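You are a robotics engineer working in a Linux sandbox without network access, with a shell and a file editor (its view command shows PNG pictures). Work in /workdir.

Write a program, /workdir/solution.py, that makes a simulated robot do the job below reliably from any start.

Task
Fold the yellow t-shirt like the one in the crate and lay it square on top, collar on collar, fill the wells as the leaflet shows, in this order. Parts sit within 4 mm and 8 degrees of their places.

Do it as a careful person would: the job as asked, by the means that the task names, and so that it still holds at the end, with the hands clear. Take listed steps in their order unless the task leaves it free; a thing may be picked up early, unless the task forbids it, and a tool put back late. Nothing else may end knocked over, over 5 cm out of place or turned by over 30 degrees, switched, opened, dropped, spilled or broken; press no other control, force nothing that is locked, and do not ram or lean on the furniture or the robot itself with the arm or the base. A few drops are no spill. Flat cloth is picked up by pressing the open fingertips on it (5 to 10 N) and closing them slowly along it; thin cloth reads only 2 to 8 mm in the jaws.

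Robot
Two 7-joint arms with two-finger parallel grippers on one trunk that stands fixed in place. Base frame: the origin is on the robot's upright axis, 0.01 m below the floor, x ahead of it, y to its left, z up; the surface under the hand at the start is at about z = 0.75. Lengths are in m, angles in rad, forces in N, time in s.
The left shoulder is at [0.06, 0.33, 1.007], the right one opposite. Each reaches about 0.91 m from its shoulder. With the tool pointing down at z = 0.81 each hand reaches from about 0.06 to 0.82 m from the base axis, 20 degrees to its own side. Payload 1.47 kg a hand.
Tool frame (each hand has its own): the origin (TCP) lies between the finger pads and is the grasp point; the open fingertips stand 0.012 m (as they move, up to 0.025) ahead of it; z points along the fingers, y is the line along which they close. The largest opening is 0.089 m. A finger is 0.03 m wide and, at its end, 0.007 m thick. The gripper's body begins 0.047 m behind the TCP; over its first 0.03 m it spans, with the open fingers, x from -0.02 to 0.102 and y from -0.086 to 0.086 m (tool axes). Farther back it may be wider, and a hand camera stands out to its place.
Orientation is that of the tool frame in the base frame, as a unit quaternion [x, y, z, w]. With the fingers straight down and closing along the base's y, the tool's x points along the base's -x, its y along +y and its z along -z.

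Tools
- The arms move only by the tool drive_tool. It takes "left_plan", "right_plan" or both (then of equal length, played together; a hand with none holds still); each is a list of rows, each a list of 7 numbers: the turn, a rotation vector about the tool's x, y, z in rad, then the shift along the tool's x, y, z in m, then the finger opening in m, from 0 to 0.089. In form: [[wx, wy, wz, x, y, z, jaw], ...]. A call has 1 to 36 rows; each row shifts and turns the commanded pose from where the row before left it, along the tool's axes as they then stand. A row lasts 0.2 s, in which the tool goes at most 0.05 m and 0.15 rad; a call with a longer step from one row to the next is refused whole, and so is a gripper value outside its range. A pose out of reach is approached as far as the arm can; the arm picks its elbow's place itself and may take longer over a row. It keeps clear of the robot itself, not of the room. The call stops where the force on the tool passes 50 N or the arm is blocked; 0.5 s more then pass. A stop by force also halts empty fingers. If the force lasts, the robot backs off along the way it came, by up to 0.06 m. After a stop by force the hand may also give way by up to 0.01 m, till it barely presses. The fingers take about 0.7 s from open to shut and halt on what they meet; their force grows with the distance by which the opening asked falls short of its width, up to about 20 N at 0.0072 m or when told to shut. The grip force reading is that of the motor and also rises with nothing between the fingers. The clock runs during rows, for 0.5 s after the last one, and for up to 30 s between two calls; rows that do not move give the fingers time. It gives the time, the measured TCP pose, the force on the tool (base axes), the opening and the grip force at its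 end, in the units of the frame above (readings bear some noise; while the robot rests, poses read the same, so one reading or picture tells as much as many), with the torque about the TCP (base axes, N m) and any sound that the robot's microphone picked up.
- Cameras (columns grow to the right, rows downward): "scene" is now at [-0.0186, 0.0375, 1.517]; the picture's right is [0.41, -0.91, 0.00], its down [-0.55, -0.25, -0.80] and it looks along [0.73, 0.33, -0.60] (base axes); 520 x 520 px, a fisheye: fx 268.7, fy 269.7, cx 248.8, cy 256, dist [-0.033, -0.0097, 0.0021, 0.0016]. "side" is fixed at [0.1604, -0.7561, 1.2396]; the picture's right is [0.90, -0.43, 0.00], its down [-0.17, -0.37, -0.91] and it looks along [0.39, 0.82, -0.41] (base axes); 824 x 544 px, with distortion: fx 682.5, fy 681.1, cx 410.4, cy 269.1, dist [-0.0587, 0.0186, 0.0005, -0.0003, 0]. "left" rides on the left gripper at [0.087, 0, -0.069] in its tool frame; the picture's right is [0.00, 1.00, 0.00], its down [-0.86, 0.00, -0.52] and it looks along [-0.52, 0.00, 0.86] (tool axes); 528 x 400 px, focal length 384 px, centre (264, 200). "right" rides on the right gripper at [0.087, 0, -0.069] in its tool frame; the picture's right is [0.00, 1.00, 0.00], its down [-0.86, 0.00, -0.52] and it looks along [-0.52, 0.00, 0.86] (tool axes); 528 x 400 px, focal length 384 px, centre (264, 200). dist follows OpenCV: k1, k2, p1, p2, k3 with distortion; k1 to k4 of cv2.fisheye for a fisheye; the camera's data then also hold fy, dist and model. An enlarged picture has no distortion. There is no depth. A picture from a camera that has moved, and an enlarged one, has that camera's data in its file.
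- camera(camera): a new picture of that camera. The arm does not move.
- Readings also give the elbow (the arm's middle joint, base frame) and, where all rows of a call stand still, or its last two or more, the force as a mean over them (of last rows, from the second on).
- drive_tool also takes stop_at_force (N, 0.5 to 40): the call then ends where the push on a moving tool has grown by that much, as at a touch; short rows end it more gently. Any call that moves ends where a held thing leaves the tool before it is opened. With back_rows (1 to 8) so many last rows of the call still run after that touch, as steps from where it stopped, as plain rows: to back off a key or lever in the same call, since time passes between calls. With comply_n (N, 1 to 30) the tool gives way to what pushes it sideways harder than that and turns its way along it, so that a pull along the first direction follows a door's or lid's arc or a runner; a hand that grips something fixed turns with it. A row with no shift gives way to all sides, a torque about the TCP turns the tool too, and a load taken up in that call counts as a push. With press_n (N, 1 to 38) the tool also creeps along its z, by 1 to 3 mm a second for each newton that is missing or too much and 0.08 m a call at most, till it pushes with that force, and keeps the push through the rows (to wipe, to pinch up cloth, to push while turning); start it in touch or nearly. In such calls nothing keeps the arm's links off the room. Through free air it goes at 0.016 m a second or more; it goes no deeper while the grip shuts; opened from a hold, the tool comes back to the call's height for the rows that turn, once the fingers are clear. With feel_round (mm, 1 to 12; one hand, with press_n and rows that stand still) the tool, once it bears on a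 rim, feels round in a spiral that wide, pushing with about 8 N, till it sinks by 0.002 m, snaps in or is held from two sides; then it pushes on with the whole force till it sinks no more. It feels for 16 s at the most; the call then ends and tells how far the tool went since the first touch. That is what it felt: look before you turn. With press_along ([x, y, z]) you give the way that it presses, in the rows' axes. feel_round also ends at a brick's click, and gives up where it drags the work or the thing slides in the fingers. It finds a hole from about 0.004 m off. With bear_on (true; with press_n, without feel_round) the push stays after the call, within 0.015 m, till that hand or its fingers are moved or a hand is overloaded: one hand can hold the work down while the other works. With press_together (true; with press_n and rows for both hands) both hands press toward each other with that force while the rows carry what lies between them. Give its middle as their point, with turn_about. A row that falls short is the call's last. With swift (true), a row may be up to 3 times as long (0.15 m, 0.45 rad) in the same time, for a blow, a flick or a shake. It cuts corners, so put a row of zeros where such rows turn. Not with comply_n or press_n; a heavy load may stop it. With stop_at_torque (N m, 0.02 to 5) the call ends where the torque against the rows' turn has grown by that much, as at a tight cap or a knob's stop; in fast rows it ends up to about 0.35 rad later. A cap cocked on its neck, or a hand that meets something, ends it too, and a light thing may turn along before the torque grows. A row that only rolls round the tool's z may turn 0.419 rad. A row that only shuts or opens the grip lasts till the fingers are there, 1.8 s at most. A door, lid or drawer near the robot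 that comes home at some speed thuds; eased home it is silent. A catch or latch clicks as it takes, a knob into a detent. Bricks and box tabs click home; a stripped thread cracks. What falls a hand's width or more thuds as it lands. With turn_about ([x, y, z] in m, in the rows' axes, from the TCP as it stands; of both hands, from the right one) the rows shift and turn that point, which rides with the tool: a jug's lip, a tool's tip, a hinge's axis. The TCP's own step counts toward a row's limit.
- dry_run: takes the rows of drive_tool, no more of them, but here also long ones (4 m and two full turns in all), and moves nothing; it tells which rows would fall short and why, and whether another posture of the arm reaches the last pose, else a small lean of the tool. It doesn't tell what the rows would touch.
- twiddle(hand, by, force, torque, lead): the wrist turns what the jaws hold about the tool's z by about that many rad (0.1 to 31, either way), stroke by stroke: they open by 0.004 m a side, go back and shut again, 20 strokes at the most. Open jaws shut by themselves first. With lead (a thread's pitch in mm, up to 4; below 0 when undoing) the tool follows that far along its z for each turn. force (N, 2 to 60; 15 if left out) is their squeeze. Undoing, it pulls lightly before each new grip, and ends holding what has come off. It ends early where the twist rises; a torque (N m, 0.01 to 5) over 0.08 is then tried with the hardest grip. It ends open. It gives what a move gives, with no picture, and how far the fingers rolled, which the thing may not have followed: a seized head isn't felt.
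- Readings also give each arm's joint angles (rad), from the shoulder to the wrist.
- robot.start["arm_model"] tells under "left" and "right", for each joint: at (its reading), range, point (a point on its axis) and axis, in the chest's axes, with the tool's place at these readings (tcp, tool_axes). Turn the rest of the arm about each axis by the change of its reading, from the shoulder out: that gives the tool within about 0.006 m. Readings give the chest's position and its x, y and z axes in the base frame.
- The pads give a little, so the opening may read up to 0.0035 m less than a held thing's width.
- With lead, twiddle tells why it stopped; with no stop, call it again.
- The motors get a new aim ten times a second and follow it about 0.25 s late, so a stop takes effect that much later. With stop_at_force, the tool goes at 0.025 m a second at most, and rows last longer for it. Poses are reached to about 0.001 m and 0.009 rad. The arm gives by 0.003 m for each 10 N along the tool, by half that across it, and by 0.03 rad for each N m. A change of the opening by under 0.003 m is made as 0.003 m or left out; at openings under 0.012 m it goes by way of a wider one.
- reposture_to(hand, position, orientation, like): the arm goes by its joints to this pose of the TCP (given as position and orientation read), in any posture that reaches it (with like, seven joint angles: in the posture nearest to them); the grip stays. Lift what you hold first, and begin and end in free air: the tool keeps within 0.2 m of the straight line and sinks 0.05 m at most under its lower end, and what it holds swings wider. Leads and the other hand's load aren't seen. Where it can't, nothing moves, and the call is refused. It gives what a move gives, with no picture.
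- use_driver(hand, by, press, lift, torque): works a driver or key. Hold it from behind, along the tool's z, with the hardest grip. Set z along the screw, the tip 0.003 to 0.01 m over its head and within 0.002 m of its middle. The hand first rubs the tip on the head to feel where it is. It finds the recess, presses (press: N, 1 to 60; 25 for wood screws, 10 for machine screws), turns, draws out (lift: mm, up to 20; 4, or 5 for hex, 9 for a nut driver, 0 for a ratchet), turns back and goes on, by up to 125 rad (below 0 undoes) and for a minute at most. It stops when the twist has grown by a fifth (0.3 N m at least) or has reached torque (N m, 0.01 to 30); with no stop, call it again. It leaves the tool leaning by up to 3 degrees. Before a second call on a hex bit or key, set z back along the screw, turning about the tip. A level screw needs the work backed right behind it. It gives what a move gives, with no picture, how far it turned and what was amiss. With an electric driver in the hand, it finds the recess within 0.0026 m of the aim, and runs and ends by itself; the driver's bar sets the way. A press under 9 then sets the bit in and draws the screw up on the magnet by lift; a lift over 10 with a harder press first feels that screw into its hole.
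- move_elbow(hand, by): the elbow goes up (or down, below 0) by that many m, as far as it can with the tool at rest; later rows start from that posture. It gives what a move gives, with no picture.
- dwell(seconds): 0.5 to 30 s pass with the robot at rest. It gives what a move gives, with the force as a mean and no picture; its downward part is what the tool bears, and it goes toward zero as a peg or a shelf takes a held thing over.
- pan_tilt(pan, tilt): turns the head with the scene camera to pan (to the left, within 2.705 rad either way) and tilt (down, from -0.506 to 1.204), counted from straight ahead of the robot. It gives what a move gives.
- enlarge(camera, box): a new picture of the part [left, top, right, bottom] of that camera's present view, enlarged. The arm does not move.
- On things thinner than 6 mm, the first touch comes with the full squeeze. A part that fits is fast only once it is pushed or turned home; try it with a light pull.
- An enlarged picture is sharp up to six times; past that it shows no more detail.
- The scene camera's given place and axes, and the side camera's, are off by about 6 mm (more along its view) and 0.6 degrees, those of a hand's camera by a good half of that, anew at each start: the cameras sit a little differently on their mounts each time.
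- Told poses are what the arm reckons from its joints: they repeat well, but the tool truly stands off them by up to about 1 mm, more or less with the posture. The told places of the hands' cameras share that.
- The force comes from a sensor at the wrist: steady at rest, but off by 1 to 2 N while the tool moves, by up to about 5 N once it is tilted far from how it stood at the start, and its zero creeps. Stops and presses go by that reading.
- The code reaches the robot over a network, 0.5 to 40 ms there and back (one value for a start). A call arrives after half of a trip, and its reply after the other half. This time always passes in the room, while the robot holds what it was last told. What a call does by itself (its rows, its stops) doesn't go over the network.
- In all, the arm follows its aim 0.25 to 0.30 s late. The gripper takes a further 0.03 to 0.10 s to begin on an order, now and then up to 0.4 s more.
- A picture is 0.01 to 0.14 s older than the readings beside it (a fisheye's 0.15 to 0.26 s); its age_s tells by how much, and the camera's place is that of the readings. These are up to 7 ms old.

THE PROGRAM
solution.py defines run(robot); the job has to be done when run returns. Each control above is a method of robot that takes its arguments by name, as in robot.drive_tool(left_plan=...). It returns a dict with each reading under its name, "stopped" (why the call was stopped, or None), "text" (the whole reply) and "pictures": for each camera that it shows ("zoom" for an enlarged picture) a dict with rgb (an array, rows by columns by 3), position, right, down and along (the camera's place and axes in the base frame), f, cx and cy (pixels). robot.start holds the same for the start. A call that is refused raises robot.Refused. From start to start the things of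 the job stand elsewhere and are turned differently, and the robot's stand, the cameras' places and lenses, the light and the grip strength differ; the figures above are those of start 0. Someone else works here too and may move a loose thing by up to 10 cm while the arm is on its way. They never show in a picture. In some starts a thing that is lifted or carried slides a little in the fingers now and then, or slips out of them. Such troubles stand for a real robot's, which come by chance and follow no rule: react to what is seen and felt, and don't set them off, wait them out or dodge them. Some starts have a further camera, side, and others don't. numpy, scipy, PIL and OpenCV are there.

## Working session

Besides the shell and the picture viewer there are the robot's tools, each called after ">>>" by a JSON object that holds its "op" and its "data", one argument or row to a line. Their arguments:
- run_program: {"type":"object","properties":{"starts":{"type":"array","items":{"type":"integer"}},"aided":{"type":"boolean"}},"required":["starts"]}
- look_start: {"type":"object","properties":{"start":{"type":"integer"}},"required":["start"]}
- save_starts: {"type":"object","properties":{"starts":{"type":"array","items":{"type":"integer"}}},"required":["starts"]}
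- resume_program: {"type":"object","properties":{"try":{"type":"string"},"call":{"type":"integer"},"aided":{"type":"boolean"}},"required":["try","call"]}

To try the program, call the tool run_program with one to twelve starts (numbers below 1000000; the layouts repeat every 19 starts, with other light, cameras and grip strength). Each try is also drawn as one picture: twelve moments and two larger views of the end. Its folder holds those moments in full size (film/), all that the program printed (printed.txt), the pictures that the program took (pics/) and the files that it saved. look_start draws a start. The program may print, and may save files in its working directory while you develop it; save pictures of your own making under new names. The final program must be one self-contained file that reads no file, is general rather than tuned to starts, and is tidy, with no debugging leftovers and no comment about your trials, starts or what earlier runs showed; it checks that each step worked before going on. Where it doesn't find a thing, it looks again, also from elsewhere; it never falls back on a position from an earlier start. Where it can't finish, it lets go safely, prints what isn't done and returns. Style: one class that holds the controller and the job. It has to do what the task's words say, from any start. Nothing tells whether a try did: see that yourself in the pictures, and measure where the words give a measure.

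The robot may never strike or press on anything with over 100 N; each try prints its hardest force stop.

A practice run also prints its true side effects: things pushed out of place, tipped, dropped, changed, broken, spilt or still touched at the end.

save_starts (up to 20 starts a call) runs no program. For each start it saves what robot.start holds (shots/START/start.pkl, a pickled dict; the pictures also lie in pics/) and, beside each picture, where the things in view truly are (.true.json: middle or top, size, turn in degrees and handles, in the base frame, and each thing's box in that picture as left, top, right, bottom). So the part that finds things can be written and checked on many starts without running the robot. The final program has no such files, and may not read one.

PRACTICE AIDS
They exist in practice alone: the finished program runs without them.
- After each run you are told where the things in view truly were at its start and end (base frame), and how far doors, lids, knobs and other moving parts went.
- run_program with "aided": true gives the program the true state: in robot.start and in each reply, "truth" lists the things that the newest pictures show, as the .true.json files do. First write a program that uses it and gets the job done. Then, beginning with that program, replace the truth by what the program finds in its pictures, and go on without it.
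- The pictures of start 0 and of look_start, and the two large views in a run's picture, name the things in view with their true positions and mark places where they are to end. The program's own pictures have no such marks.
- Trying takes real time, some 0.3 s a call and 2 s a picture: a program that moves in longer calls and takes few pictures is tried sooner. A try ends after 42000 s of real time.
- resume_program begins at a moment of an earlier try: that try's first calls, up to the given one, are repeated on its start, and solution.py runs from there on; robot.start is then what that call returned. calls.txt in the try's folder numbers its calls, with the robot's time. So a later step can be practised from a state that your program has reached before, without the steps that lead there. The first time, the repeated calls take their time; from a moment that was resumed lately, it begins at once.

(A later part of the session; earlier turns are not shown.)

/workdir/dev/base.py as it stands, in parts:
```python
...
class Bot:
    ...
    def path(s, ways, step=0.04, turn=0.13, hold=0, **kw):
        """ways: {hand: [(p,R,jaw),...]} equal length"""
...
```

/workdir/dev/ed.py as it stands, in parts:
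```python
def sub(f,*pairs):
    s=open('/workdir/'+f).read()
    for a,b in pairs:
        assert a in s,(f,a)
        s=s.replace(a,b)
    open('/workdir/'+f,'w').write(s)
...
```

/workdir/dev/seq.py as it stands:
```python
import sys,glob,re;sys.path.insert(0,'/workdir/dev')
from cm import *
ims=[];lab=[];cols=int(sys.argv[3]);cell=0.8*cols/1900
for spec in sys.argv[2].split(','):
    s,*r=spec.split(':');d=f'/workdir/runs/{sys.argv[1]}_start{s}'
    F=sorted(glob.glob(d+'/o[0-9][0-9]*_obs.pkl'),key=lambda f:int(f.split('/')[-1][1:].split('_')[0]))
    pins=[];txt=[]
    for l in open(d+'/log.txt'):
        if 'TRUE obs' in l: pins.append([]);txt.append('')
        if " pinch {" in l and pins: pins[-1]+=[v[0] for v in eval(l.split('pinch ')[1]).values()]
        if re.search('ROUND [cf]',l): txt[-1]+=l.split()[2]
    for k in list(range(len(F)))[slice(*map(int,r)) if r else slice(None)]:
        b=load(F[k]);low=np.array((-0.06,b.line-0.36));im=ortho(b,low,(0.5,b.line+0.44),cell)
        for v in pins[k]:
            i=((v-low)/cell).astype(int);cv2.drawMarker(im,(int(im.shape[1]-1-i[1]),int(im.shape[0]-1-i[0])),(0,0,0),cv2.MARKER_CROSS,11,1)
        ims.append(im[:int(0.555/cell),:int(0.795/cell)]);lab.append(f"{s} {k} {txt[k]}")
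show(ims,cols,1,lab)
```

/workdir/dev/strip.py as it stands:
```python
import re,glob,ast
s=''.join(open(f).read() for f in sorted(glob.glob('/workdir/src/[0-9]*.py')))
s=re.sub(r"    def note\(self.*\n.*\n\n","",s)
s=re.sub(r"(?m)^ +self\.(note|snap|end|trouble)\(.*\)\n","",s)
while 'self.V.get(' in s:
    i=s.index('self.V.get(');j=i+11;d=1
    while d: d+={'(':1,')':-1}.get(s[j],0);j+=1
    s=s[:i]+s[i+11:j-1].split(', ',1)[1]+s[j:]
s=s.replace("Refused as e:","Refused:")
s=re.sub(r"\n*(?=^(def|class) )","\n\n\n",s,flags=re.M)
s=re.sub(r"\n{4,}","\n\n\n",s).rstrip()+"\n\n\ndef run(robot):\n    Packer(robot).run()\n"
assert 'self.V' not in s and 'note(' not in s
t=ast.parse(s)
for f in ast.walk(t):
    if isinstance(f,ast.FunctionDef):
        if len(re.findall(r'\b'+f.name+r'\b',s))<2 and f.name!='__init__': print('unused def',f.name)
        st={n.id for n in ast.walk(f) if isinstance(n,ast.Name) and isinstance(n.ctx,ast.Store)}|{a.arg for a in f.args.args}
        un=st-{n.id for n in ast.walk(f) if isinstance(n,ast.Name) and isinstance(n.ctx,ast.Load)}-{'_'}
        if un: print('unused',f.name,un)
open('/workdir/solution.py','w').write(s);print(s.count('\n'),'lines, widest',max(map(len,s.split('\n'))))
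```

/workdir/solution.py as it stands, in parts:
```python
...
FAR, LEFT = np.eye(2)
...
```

```bash
cd /workdir && cat src/45_cloth.py
```

```text
    # ------------------------------------------------------------------ handling the shirt

    def level_way(self, h, places, z, yaw, jaw, lean=0.0):
        """Heading and lean, near those asked, that put both fingertips evenly on each of the places."""
        options = sorted((abs(turn) + 1.5 * abs(other - lean), yaw + turn, other)
                         for turn in np.arange(-1, 1.01, 0.1) for other in np.arange(-0.4, 1.11, 0.05))
        for _, yaw, lean in options:
            ways = [self.tips_at(xy, z, tool(yaw, lean), jaw) for xy in places]
            if all(self.stretch(h, *way[:2]) < WRIST_REACH and self.clearance(way, self.obstacles('shirt')) > -0.003 for way in ways):
                return yaw, lean
        raise RuntimeError('the shirt is out of reach')

    def touch(self, ways, force):
        """Set fingertips down near way points, one hand after the other. Gives the way points that press with force."""
        self.travel({h: (p + UP * 0.04, R, jaw) for h, (p, R, jaw) in ways.items()}, 0.12, 0.05)
        pressed = {}
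        for h, (p, R, jaw) in ways.items():
            idle = self.load(h)
            self.go(h, (p - UP * 0.02, R, jaw), step=0.004, stop_at_force=3)
            pressed[h] = self.pose(h)[0] - UP * np.clip(force - self.load(h) + idle, -8, force) * 0.0003, R, jaw
            self.note('touch', h, self.pose(h)[0] - p, self.load(h) - idle)
        return pressed

    def pinch(self, grips, jaw=0.05, cant=0.0, z=0.0):
        """Pinch up cloth at {hand: (place, heading of the tool)}. Gives the headings used."""
        poses = {h: self.level_way(h, [xy], z, yaw, jaw, cant) for h, (xy, yaw) in grips.items()}

        def way(h, deeper):
            xy, (yaw, lean) = grips[h][0], poses[h]
            return self.tips_at(xy + deeper * self.inland(xy) + np.clip(0.04 * lean, -0.009, 0.009) * ray(yaw), z, tool(yaw, lean), jaw)

        for force, deeper in ((5, 0.0), (7, 0.012), (9, 0.024)):
            ways = self.touch({h: way(h, deeper) for h in grips if h not in self.holding}, force)
            self.move({h: [(p, R, jaw), (p - R.apply(UP) * (self.tip(0) - self.tip(jaw)), R, 0.0)] for h, (p, R, _) in ways.items()})
            self.note('pinch', {h: (np.round(grips[h][0], 3).tolist(), np.round(poses[h], 2).tolist(), self.width(h)) for h in grips})
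            self.holding |= {h for h in ways if self.width(h) > 0.0013}
            if self.holding >= set(grips):
                return {h: poses[h][0] for h in grips}
        raise RuntimeError('the fingers have missed the cloth')

    def lead(self, ways, **options):
        """Move with cloth in the fingers, and check that it is still there."""
        self.move(ways, **options)
        self.note('lead', [(np.round(self.pose(h)[0] - ways[h][-1][0], 3).tolist(), self.width(h), np.round(self.last[h + '_joint angles'], 1).tolist()) for h in ways])
        if min(map(self.width, ways)) < 0.0004:
            raise RuntimeError('the cloth has slipped from the fingers')

    def let_go(self, *hands, jaw=0.03):
        self.holding -= set(hands)
        self.move({h: [self.shifted(h, UP * z, jaw) for z in (0.002, 0.004, 0.09)] for h in hands})

    def abreast(self, span, yaws, *stops, cant=0.0):
        """Way points for both hands, span apart, at stops (frame of their middle, height, least lean)."""
        def way(h, frame, z, lean):
            xy = outward(np.array(frame), [0, SIDE[h] * span / 2])
            for yaw in np.linspace(frame[2] + yaws[h], self.bearing(h, xy), 16)[:8]:
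                turned = self.over(h, xy, z, yaw, 0.0, lean, cant)
                if self.clearance(turned, self.obstacles('shirt')) > 0.004:
                    break
            return turned

        return {h: [way(h, *stop) for stop in stops] for h in HANDS}

    def fan_out(self, place, yaw, twist):
        """Lift the shirt by a tip till it hangs free, turn it, and lay it out toward the left.
        Gives the points that it then covers."""
        yaw = self.pinch(dict(left=(place, yaw)), 0.06)['left']
        y, turned = self.line, 0.2 + twist
        self.lead(dict(left=[self.over('left', xy, z, yaw + share * (turned - yaw)) for xy, z, share in (
            (place, 0.1, 0), ((place + [0.14, y]) / 2, 0.45, 0.3), ((0.08, y + 0.04), 0.58, 0.65), ((0.238, y - 0.21), 0.58, 1))]), rest=4)
        self.lead(dict(left=[self.over('left', xy, z, turned) for xy, z in (
            ((0.226, y + 0.03), 0.29), ((0.214, y + 0.27), 0.04), ((0.21, y + 0.35), 0.012))]), step=0.1)
        self.let_go('left')
        return self.observe((0.22, self.line + 0.08))

    def within_reach(self, grips):
        """Where a tip is too far for the right hand, slide it nearer. Gives the grips on the tips as they then lie."""
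        tips = {h: grips[h][0] for h in HANDS}
        excess = self.distance('right', tips['right']) - 0.81
        if excess < 0.06:
            return grips
        outs = {h: -self.inland(tips[h]) for h in HANDS}
        shift, place = -excess * ray(self.bearing('right', tips['right'])), tips['right'] - 0.055 * outs['right']
        self.slide_cloth(place, place + shift)
        cloth = self.observe((0.2, self.line))
        tips['right'] = tips['right'] + shift
        return {h: self.corner(cloth, cloth[np.argmax(cloth @ outs[h] - 0.5 * norm(cloth - tips[h]))]) for h in HANDS}

    def hang_up(self, grips):
        """Lift the shirt by two tips and stretch it between the hands. Gives their distance."""
        yaws, square = self.pinch(grips), dict(left=0.0, right=0.0)
        (left, _), (right, _) = (grips[h] for h in HANDS)
        frame, aloft = at((left + right) / 2, heading(left - right) - np.pi / 2), ((0.2, self.line, 0), 0.43, 0)
        ways = self.abreast(min(0.44, norm(left - right)), {h: yaws[h] - frame[2] for h in HANDS}, (frame, 0.1, 0))
        self.lead({h: ways[h] + high for h, high in self.abreast(min(0.43, norm(left - right)), square, aloft).items()})
        self.lead(self.abreast(0.53, square, aloft), stop_at_force=3)
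        span = norm(self.fingertips('left') - self.fingertips('right')) - 0.015
        self.note('span', span)
        return span

    def spread(self, grips, by_cuffs=True):
        """Hang the shirt up and lay it out toward the robot: as far as the bench's edge if it hangs by its cuffs,
        else just far enough to show its corners. Where the right hand cannot reach far, it is laid askew."""
        span, y, skew = self.hang_up(self.within_reach(grips)), self.line, 0.0
        x = self.depth('right', y - span / 2 - 0.08, 0.89)
        y -= np.clip(2 * (self.distance('right', (0.35, y - span / 2)) - 0.85), 0, 0.08 if x > 0.31 else 0.05)
        if not by_cuffs or span < 0.45:
            x = min(0.3, x - 0.03)
            stops = (0, 0.33, 0), (x - 0.07, 0.38 - x, 0.3), (x - 0.07, 0.015, 0.3)
        else:
            if x < 0.31:
                skew = -np.arcsin(min(0.6, (0.37 - x) / (span / 2)))
            x = x - 0.02 - np.sin(skew) * span / 2 if skew else 0.385
            stops = (0.01, 0.36, 0), (0.19, 0.18, 0.4), (0.32, 0.05, 0.4), (0.355, 0.012, 0.3)
            if not self.print_shows(np.array([0.2, self.line, 0.38])):
                stops = stops[0], (0.19, 0.2, 0.4), (0.335, 0.115, 0.3), (0.235, 0.01, 0.3), (0.355, 0.008, 0.3)
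        ways = self.abreast(span, dict(left=0.0, right=0.0), *((at(outward(np.array([x, y, skew]), [-back, 0]), skew), z, lean)
                                                               for back, z, lean in ((0, 0.4, 0), *stops)))
        self.lead({h: way[:1] for h, way in ways.items()}, rest=3, slack=0.04)
        self.lead({h: way[1:] for h, way in ways.items()})
        self.let_go(*HANDS)

    def brush_open(self, frame):
        """Hold the shirt down with one hand and brush its turned-back top over the bench's edge with the other."""
        bearing = self.bearing('right', (0.25, frame[1] - 0.09))
        pin = outward(frame, [0.25 - frame[0], -0.09 if bearing > 0.35 else -0.14])
        pin -= max(0.0, self.distance('right', pin) - 0.865) * ray(bearing)
        self.go('right', self.touch(dict(right=self.over('right', pin, 0.0, bearing, 0.024, 0.8)), 5)['right'])
        self.holding.add('right')
        for x, y in ((0.168, 0), (0.118, 0.11), (0.108, -0.08)):
            start = outward(frame, [x - frame[0], y])
            start[0] -= max(0.0, 0.13 - inward(at(pin, bearing), start)[1]) / np.sin(bearing)
            if start[0] < 0.02:
                continue
            end = np.array([-0.025, start[1] + 0.3 * y])
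            ways = [self.over('left', xy, z, np.pi / 2, 0.016) for xy, z in ((start, 0.05), (start, 0.008), (end, 0.008))]
            self.travel(dict(left=ways[0]), 0.07)
            self.go('left', *ways[1:], step=0.025, slack=0.05)
        self.holding.clear()
        self.move({h: [self.shifted(h, UP * 0.1)] for h in HANDS})

    def slide_cloth(self, place, goal, turn=0.0):
        """Press open fingertips on the shirt and slide it over the bench."""
        h = self.handier(place, goal)
        yaw, lean = self.level_way(h, [place, goal], 0.0, 0.0, 0.085)
        way = self.touch({h: self.tips_at(place, 0.0, tool(yaw - turn / 2, lean), 0.085)}, 7)[h]
        p, R, jaw = self.tips_at(goal, 0.0, tool(yaw + turn / 2, lean), 0.085)
        self.go(h, way, (at(p[:2], way[0][2]), R, jaw), step=0.015, rest=1)
        self.go(h, self.shifted(h, UP * 0.15))

    def handier(self, *places):
        """The left hand, unless the places are far for it and less so for the right one."""
        return min(HANDS, key=lambda h: max(0.8, *(self.distance(h, xy) for xy in places)))

    def fold_depth(self, y, side):
        """The greatest depth at which a hand can fold in a side of the shirt whose middle lies at y."""
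        return max(min(self.depth(h, y + side * 0.165, 0.875), self.depth(h, y + side * 0.044, 0.89)) for h in HANDS)

    def shunt(self, frame):
        """Turn the shirt straighter by pulling it at the end that has room, so that the rest trails."""
        if frame[0] < 0.385:
            place = outward(frame, [-0.07, 0.12 * np.sign(frame[2])])
            self.slide_cloth(place, place + min(0.15, 0.38 - place[0]) * ray(0.7 * frame[2]), -0.6 * frame[2])
        else:
            self.slide_cloth(outward(frame, [-0.28, 0]), np.array([0.078, frame[1]]), -frame[2])

    def open_top(self):
        """Where the shirt's body lies flat, turn it straight, open its top and draw it onto the bench
        as far as leaves its hem in reach. Gives what fit_shirt gives."""
        (frame, body, top), shunted = self.fit_shirt(), False
        for _ in range(7):
            self.note('FIT', frame, body, top)
            y = np.clip(frame[1], self.line - 0.02, max(self.line, frame[1] - 0.05))
            goal = np.array([np.clip(min(self.fold_depth(y, side) for side in (1, -1)) + 0.05, 0.415, HEM), y])
            if body > 0.02 + 0.02 * shunted:
                break
            shunted = abs(frame[2]) > 0.2 or (shunted and frame[0] >= 0.385)
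            if shunted:
                self.shunt(frame)
            elif frame[0] > goal[0] - 0.022:
                break
            else:
                if frame[0] < 0.39:
                    self.brush_open(frame)
                inset = [max(0.09, self.distance(self.nearer(goal), goal) - 0.84), 0.0]
                self.slide_cloth(outward(frame, np.negative(inset)), goal - inset, -frame[2])
            self.observe((0.24, y))
            frame, body, top = self.fit_shirt()
        return frame, body, top

    def unfold(self):
        """Bring the shirt to lie flat on its face, with its collar toward the robot. Gives its frame.
        It is spread by its cuffs where they show, and else fanned out from a tip and spread by the fan's ends."""
        self.observe((0.22, self.line + 0.12))
        fans, spreads = cycle(((LEFT, 0.0), (FAR, 0.0), (LEFT, -np.pi), (-LEFT, 0.0))), 0
        for _ in range(self.V.get('rounds', 16)):
            frame, body, top = self.open_top()
            cloth, face_up = self.bench[self.cloth], body < 0.02 and self.face_up()
            if body < 0.015 and top < 0.03 and not face_up:
                return frame
            cuffs = None if face_up or spreads == 2 else self.cuffs(cloth)
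            spreads = spreads + 1 if cuffs else 0
            self.note('ROUND', 'cuffs' if cuffs else 'flip' if face_up else 'fan')
            if cuffs:
                self.spread(cuffs)
            elif self.heaped:
                self.heaped = False
                cloth = self.fan_out(*self.loose_end(cloth), -np.pi)
                self.spread(self.fan_tips(cloth), by_cuffs=not self.face_up())
            else:
                toward, twist = (-LEFT, 0.0) if face_up else next(fans)
                for _ in range(5):
                    cloth = self.fan_out(*self.corner(cloth, cloth[np.argmax(cloth @ toward)]), twist)
                    apex, toward, twist = cloth[np.argmax(cloth @ LEFT)], -LEFT, 0.0
                    if face_up or norm(cloth - apex).max() > 0.49:
                        break
                end = cloth[np.argmax(norm(cloth - apex) - 0.5 * np.maximum(norm(cloth - self.shoulder('right')[:2]), 0.92))]
                self.spread(dict(left=self.corner(cloth, apex), right=self.corner(cloth, end, 0.0)), by_cuffs=False)
            self.observe((0.2, self.line))
        raise RuntimeError('the shirt does not come to lie flat')

    def fold_over(self, start, end, stroke):
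        """Pinch the cloth's edge, lay it over in an arc and stroke it down."""
        h = self.handier(start, end)
        yaw, lean = self.level_way(h, [start, end], 0.0, wrap(heading(end - start) + np.pi / 2, np.pi), 0.05)
        self.pinch({h: (start, yaw)}, cant=lean)
        R, top = self.pose(h)[1], 0.42 * norm(end - start)
        self.lead({h: [self.tips_at(start + share * (end - start), 0.013 + rise * top, R, 0.0)
                       for share, rise in ((0.04, 0.25), (0.18, 0.65), (0.5, 1), (0.82, 0.5), (1, 0))]})
        if stroke:
            self.holding.clear()
            on = end + 0.035 * unit(end - start)
            self.go(h, *(self.tips_at(xy, z, R, 0.024) for xy, z in ((end, 0.012), (end, 0.011), (on, 0.011), (on, 0.08))), step=0.03)
        else:
            self.let_go(h)

    def next_fold(self, frame, shirt, side, first):
        """Start and end of the next fold of one side of the shirt, whose points are given with that side toward +y,
        and whether it is the sleeve's. None once the side is straight."""
        reach = self.fold_depth(frame[1], side) - outward(frame, [0, side * 0.165])[0]
        (x, edge), hem = shirt[np.argmax(shirt @ [0.05, 1])], shirt[np.argmax(shirt @ [1, 1]), 0]
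        sleeve = not first and x < -0.25 and edge > 0.16
        if sleeve:
            x, end = shirt[np.argmax(shirt @ [-0.3, 1]), 0] + 0.035, (-0.304, -0.035 + 0.006 * side)
        elif edge + 0.05 * x > 0.105:
            x = min(hem - 0.025, reach, hem if first else x)
            end = min(x - (hem + 0.005) * (x > hem - 0.06) - 0.015 * first, reach - 0.015), 0.044
        else:
            return None
        return np.array([(x, shirt[abs(shirt[:, 0] - x) < 0.006, 1].max() - 0.008), end]), sleeve

    def fold_sides(self, frame):
        """Fold in the hem's corner, the sleeve and whatever else lies too far out, on one side and then on the other.
        The opposite edge tells how far the shirt's middle line has crept meanwhile."""
        def flank(side):
            x, y = inward(frame, self.bench[self.cloth]).T
            return side * np.array([np.max(side * y * (abs(x - row) < 0.01)) for row in rows])

        rows, creep = np.linspace(-0.24, -0.04, 5), np.zeros(5)
        for side in (1, -1):
            opposite = flank(-side) - creep
            for n in range(5):
                x, y = inward(frame, self.bench[self.cloth]).T
                fold = self.next_fold(frame, np.stack([x, side * (y - np.interp(x, rows, creep))], 1), side, n == 0)
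                if fold is None:
                    break
                (x, y), sleeve = fold[0].T, fold[1]
                self.fold_over(*outward(frame, np.stack([x, side * y + np.interp(x, rows, creep)], 1)), sleeve)
                self.observe((0.24, frame[1]))
                creep = np.clip(flank(-side) - opposite, -0.035, 0.035)
        if frame[0] < HEM - 0.024:
            y = self.box(self.bench[self.cloth])[0][1]
            goal = np.array([min(HEM - 0.1, max(self.depth(h, y, 0.86) for h in HANDS)), y])
            self.slide_cloth(goal - (HEM - frame[0]) * FAR, goal)
            self.observe((0.24, y))
        length, width = self.box(self.bench[self.cloth])[1]
        self.note('STRIP', length, width)
        if length < 0.42 or not 0.16 < width < 0.25:
            raise RuntimeError('the sides have not folded straight')

    def near_corners(self, inset, depth):
        """The frame between the near corners of the cloth, so far from its sides and its end, and their distance."""
        cloth = self.bench[self.cloth]
        frame, size = self.box(cloth)
        x, y = inward(frame, cloth).T
        across = y[abs(x + size[0] / 2 - 0.05) < 0.01]
        span = max(np.ptp(across) - 2 * inset, 0.135)
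        left, right = (outward(frame, [x[abs(y - across.mean() - side * (span / 2 - 0.01)) < 0.005].min() + depth,
                                       across.mean() + side * span / 2]) for side in (1, -1))
        return at((left + right) / 2, heading(left - right) - np.pi / 2), span

    def pinch_abreast(self, frame, span, jaw, cant=0.0):
        self.pinch({h: (outward(frame, [0, SIDE[h] * span / 2]), frame[2] + OUTWARD[h]) for h in HANDS}, jaw, cant)

    def draw_depth(self, y):
        """How far toward the robot the hands can draw the shirt along a line across the bench."""
        x = self.shoulder('left')[0]
        return max(-0.14, x + 0.65 * (self.depth('left', y + 0.075, 0.27) - x))

    def shift_strip(self, y):
        """Slide the folded strip sideways by turns at its two ends, till it lies near a line across the bench."""
        for _ in range(8):
            cloth = self.bench[self.cloth]
            ends = [cloth[abs(cloth[:, 0] - x) < 0.02].mean(0) for x in np.percentile(cloth[:, 0], [22, 78])]
            place = max(ends, key=lambda end: abs(end[1] - y))
            if abs(place[1] - y) < 0.022:
                break
            shift = np.clip(0.9 * (y - place[1]), -0.08, 0.08)
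            self.slide_cloth(place, place + shift * LEFT, shift / 0.29 * np.sign(place[0] - cloth[:, 0].mean()))
            self.observe((0.24, place[1]))

    def fold_in_half(self):
        """Take the strip by both shoulders, draw it back until its hem is in reach, and lay the shoulders on the hem.
        What the hands lack in room to draw back, they make up by lifting."""
        y = self.box(self.bench[self.cloth])[0][1]
        if abs(y - self.fold_line) > 0.05:
            self.shift_strip(self.fold_line)
        y = y if 0 < y - self.fold_line < 0.05 and self.distance('right', (0.27, y - 0.075)) < 0.83 else self.fold_line
        grip, span = self.near_corners(0.018, 0.014)
        back = self.draw_depth(y)
        lack = max(0.0, back + 0.426 - self.depth('right', y - 0.075, 0.885))
        self.pinch_abreast(grip, span, 0.06)
        arc = (0, 0.04 + 1.3 * lack), (0.035 - 0.1 * lack, 0.077 + 0.8 * lack), (0.13 - 0.4 * lack, 0.11 + 0.3 * lack), (0.31 - lack, 0.11)
        self.lead(self.abreast(span, OUTWARD, (grip, 0.02 + 0.3 * grip[0], 0), *(((back + on, y, 0), z, 0) for on, z in arc)), rest=1)
        hem = self.find_hem(back + 0.33 - lack)
        self.note('HEM', hem, back, lack)
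        gathered = np.clip(6 * sum(map(self.width, HANDS)) - 0.04, 0.0, 0.04)
        stops = [(at(outward(hem, [x - gathered, 0]), hem[2]), z, 0) for x, z in ((-0.025, 0.06), (0, 0.02))]
        self.lead(self.abreast(span, OUTWARD, *stops), step=0.04, slack=0.04)
        self.let_go(*HANDS)
        if hem[0] < 0.25:
            self.slide_cloth(outward(hem, [-0.07, 0]), np.array([0.195, y + 0.02]), -hem[2])
        self.find_packet()

    def lay_aside(self, h):
        """Lift the held shirt clear of everything and put it down in a heap on the free part of the bench."""
        ys = self.line + np.array(dict(left=(0.05, 0.28), right=(-0.1, -0.1))[h])
        stops = (self.fingertips(h)[:2], 0.5), ((0.2, ys[0]), 0.55), ((0.2, ys[1]), 0.05)
        self.go(h, *(self.over(h, xy, z, self.yaw(h)) for xy, z in stops), slack=np.inf)

    def fetch_shirt(self):
        """Take the shirt away from the crate, whether it lies in it or beside it."""
        if self.cloth is None:
            self.cloth = beyond(self.pile(), PILE[2:], self.bench) < 0
            self.pinch(dict(left=(outward(self.pile(), [-0.06, 0.06]), 0.0)), 0.06, z=PILE_TOP + 0.005)
        else:
            self.pinch(dict(left=self.loose_end(self.observe((0.22, self.line)))), 0.06)
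        self.lay_aside('left')
        self.let_go('left')
        self.observe((0.22, self.line + 0.12))

    def lay_on_pile(self):
        """Take the folded shirt by the corners of its fold and lay it on the one in the crate, collar first."""
        frame = self.find_packet()
        grip, span = self.near_corners(0.035, 0.017)
        self.pinch_abreast(grip, span, 0.07)
        self.folded = False
        pile, hang = at(outward(self.pile(), [0.011, 0.003]), self.crate[2]), PILE[2] - 0.041

        def stop(base, x, z):
            return at(outward(base, [PILE[2] / 2 + x, 0]), base[2]), z, 0.0

        high = hang + RIM + 0.03
        self.lead(self.abreast(span, OUTWARD, stop(frame, -hang, 0.04), stop(frame, -0.5 * hang, high),
                               *(stop(pile, x, high) for x in (-0.03, -0.01, -0.005, -0.005)),
                               *(stop(pile, -0.009 - back * hang, PILE_TOP + 0.012 + rise * hang)
                                 for back, rise in ((-0.02, 1), (0.2, 0.82), (0.6, 0.5), (0.95, 0.12), (1, 0)))), step=0.07)
        self.snap('held')
        self.holding.clear()
        self.move({h: [self.tips_at(self.fingertips(h)[:2] - back * ray(pile[2]), PILE_TOP + z, self.pose(h)[1], 0.045)
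                       for back, z in self.V.get('off', ((0.006, 0.015), (0.012, 0.018), (0.014, 0.024), (0.02, 0.05), (0.02, 0.1)))] for h in HANDS}, 0.03)
        self.cloth = None

    def check_pile(self):
        """Check that the shirt keeps to the pile's edges, with its print in the middle."""
        over, berries = self.inspect_pile()
        self.end()
        if over.max() > 0.025 or over.sum(0).max() > 0.03 or len(berries) < BERRIES / 3 or abs(np.median(berries[:, 1])) > 0.035:
            raise RuntimeError('the shirt does not lie square on the other')
```

```bash
cd /workdir && cat dev/ed.py && sed -i 's/\[0.011, 0.003\]/[0.006, 0.003]/' src/45_cloth.py && python dev/strip.py && grep -n "tries=\|range(16\|for back, z in" solution.py && python -c "import solution" && cat dev/hooks.py dev/d8.py dev/tail.py dev/sum.sh dev/pick.py && python dev/seq.py 046 1430 6
```

```text
def sub(f,*pairs):
    s=open('/workdir/'+f).read()
    for a,b in pairs:
        assert a in s,(f,a)
        s=s.replace(a,b)
    open('/workdir/'+f,'w').write(s)
def put(f,a,b,new):
    s=open('/workdir/'+f).read();i=s.index(a);j=s.index(b,i+1) if b else len(s)
    open('/workdir/'+f,'w').write(s[:i]+new+s[j:])
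1648 lines, widest 149
1353:        for _ in range(16):
1524:                       for back, z in ((0.006, 0.015), (0.012, 0.018), (0.014, 0.024), (0.02, 0.05), (0.02, 0.1))] for h in HANDS}, 0.03)
1550:    def persist(self, step, *arguments, tries=4):
1629:        self.persist(self.survey, tries=3)
1631:        self.persist(self.make_room, tries=8)
1632:        self.persist(self.pack_shirt, tries=4)
1635:        self.persist(self.fill_wells, tries=14)

import os, pickle, time, traceback, sys
START = int(os.getcwd().split('start')[-1].split('_')[0]) if 'start' in os.getcwd() else -1
class Dev(Packer):
    V = {}; count = 0; t0 = time.time()
    def snap(self, name):
        r = self.robot.camera(camera='scene'); self.count += 1
        cv2.imwrite('c%02d_%s.png' % (self.count, name), r['pictures']['scene']['rgb'][..., ::-1])
        self.tell(name, r)
        if name == 'mid': self.dump(name)
    def tell(self, name, r):
        for t in r.get('truth') or []:
            if t['name'] == 'yellow t-shirt':
                self.keys = self.local(t['own_corners'] + [t['neck']])
                self.note('TRUE', name, '%.0fmin' % ((time.time() - self.t0) / 60), np.round(1000 * self.keys).astype(int).tolist(), t['lies_open'], 'top', t['top_z'] - self.origin[2])
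                if name == 'end': self.note('BOXTRUE', np.round(1000 * inward(self.pile(), self.local(t['corners'] + [t['neck']])[:, :2])).astype(int).tolist())
    def dump(self, name):
        pickle.dump({k: v for k, v in self.__dict__.items() if k not in ('robot', 'bench', 'last')}, open('o%02d_%s.pkl' % (self.count, name), 'wb'))
    def restore(self, f):
        self.__dict__.update(pickle.load(open('/workdir/runs/' + f, 'rb')))
        self.model = self.model or pickle.load(open('/workdir/shots/0/start.pkl', 'rb'))['arm_model']
    def end(self, name='end'):
        self.count += 1; self.tell(name, self.robot.camera(camera=self.shots[0]['hand'])); self.dump(name)
    def observe(self, *a, **k):
        P = super().observe(*a, **k); self.end('obs')
        return P
    def trouble(self):
        print('   AT', [(f.name, f.lineno) for f in traceback.extract_tb(sys.exc_info()[2])]); self.snap('trouble')
        for t in self.robot.camera(camera='right').get('truth', []) + self.robot.camera(camera='left').get('truth', []):
            if t['name'] in self.parts and norm(self.local(t['centre'])[:2] - self.parts[t['name']][:2]) > 0.004: self.note('MOVED', t['name'], self.local(t['centre']), self.parts[t['name']], t['tilt'])
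    def work(self):
        try: super().work()
        except Exception: print('   AT', [(f.name, f.lineno) for f in traceback.extract_tb(sys.exc_info()[2])]); self.snap('trouble'); raise

class D8(Dev):
    def pack_shirt(self):
        if self.V.pop('crumple', None):
            cloth = self.observe((0.22, self.line + 0.12)); self.heaped = False
            self.pinch(dict(left=(cloth.mean(0) + 0.05 * ray(START * 1.0), 0.0)), 0.06, z=0.02)
            self.lay_aside('left'); self.let_go('left')
        super().pack_shirt()
def run(robot):
    b = D8(robot)
    b.V = dict(rounds=7, tries=2, crumple=START in (1596, 1465, 1430, 1529, 1499))
    if START % 2: b.V['off'] = ((0.006, 0.015), (0.012, 0.018), (0.02, 0.02), (0.04, 0.024), (0.035, 0.1))
    b.note(b.V)
    b.run()
_run = run
def run(robot):
    import sys, traceback
    out = sys.stdout
    sys.stdout = open('log.txt', 'w')
    try:
        _run(robot)
    except Exception:
        traceback.print_exc(file=sys.stdout); print(repr(sys.exc_info()[1]), file=out)
    finally:
        sys.stdout.close(); sys.stdout = out
cd /workdir; for d in runs/$1_start*; do echo "== ${d#*start} L$((${d#*start}%19)) $(grep -c FIT $d/log.txt)"; grep -E "${2:-Trying|Stopped|  AT|STRIP|OVER|BOXTRUE|ROUND|MOVED|RECOVER|Not packed|Error}" $d/log.txt | cut -c1-190 | awk '!s[$0]++'; done
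import sys
lo=int(sys.argv[1]);L=[int(x) for x in sys.argv[2].split(',')]
print([next(s for s in range(lo,lo+229) if s%12==k%12 and s%19==l) for k,l in enumerate(L)])
```

View /workdir/tmp/a.png

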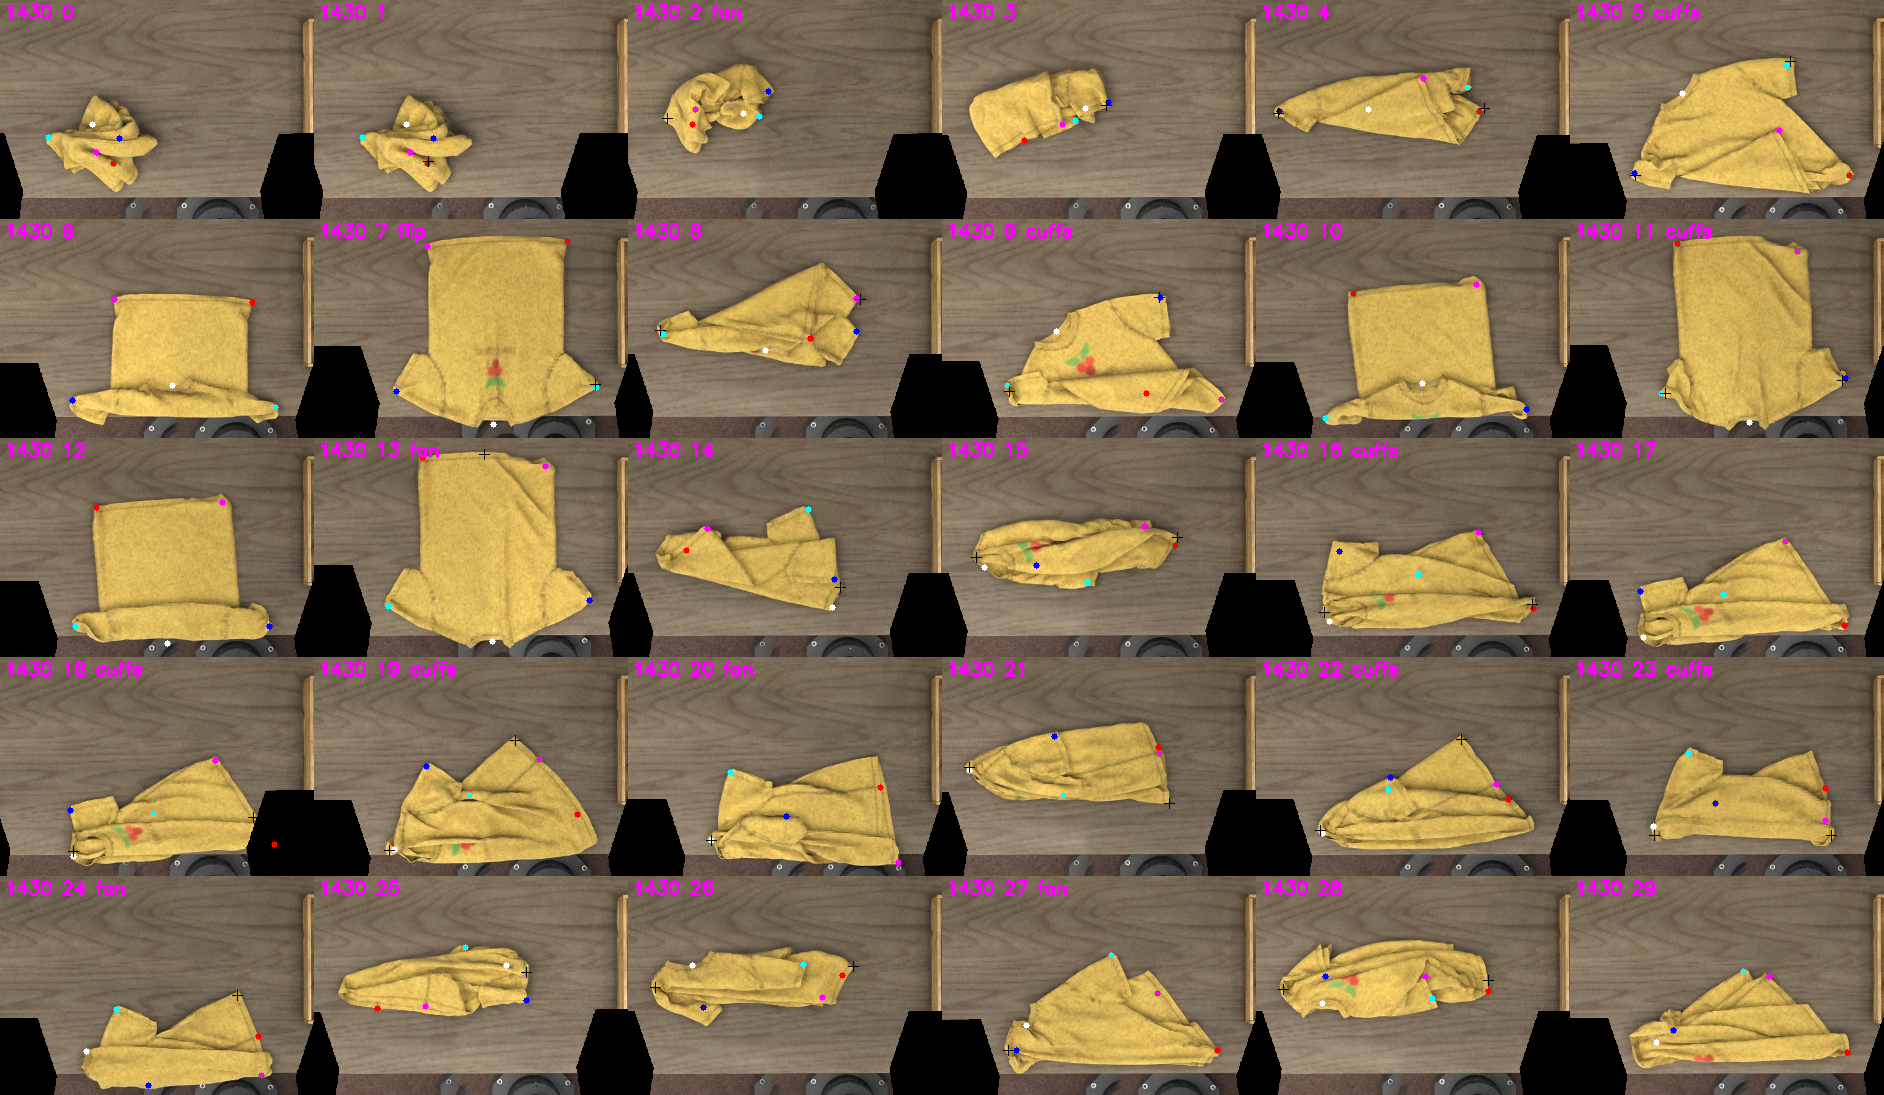

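```bash
cd /workdir && cat > tmp/e.py <<'E'
import sys; sys.path.insert(0,'dev')
from ed import *
sub('src/45_cloth.py',("((LEFT, 0.0), (FAR, 0.0), (LEFT, -np.pi), (-LEFT, 0.0))","((LEFT, 0.0), (FAR + 0.4 * LEFT, 0.0), (LEFT, -np.pi), (-LEFT, 0.0))"))
E
python tmp/e.py && python dev/strip.py && python -c "import solution" && cp -r src tmp/src046 && cp solution.py tmp/clean047.py
```

```text
1648 lines, widest 149
```

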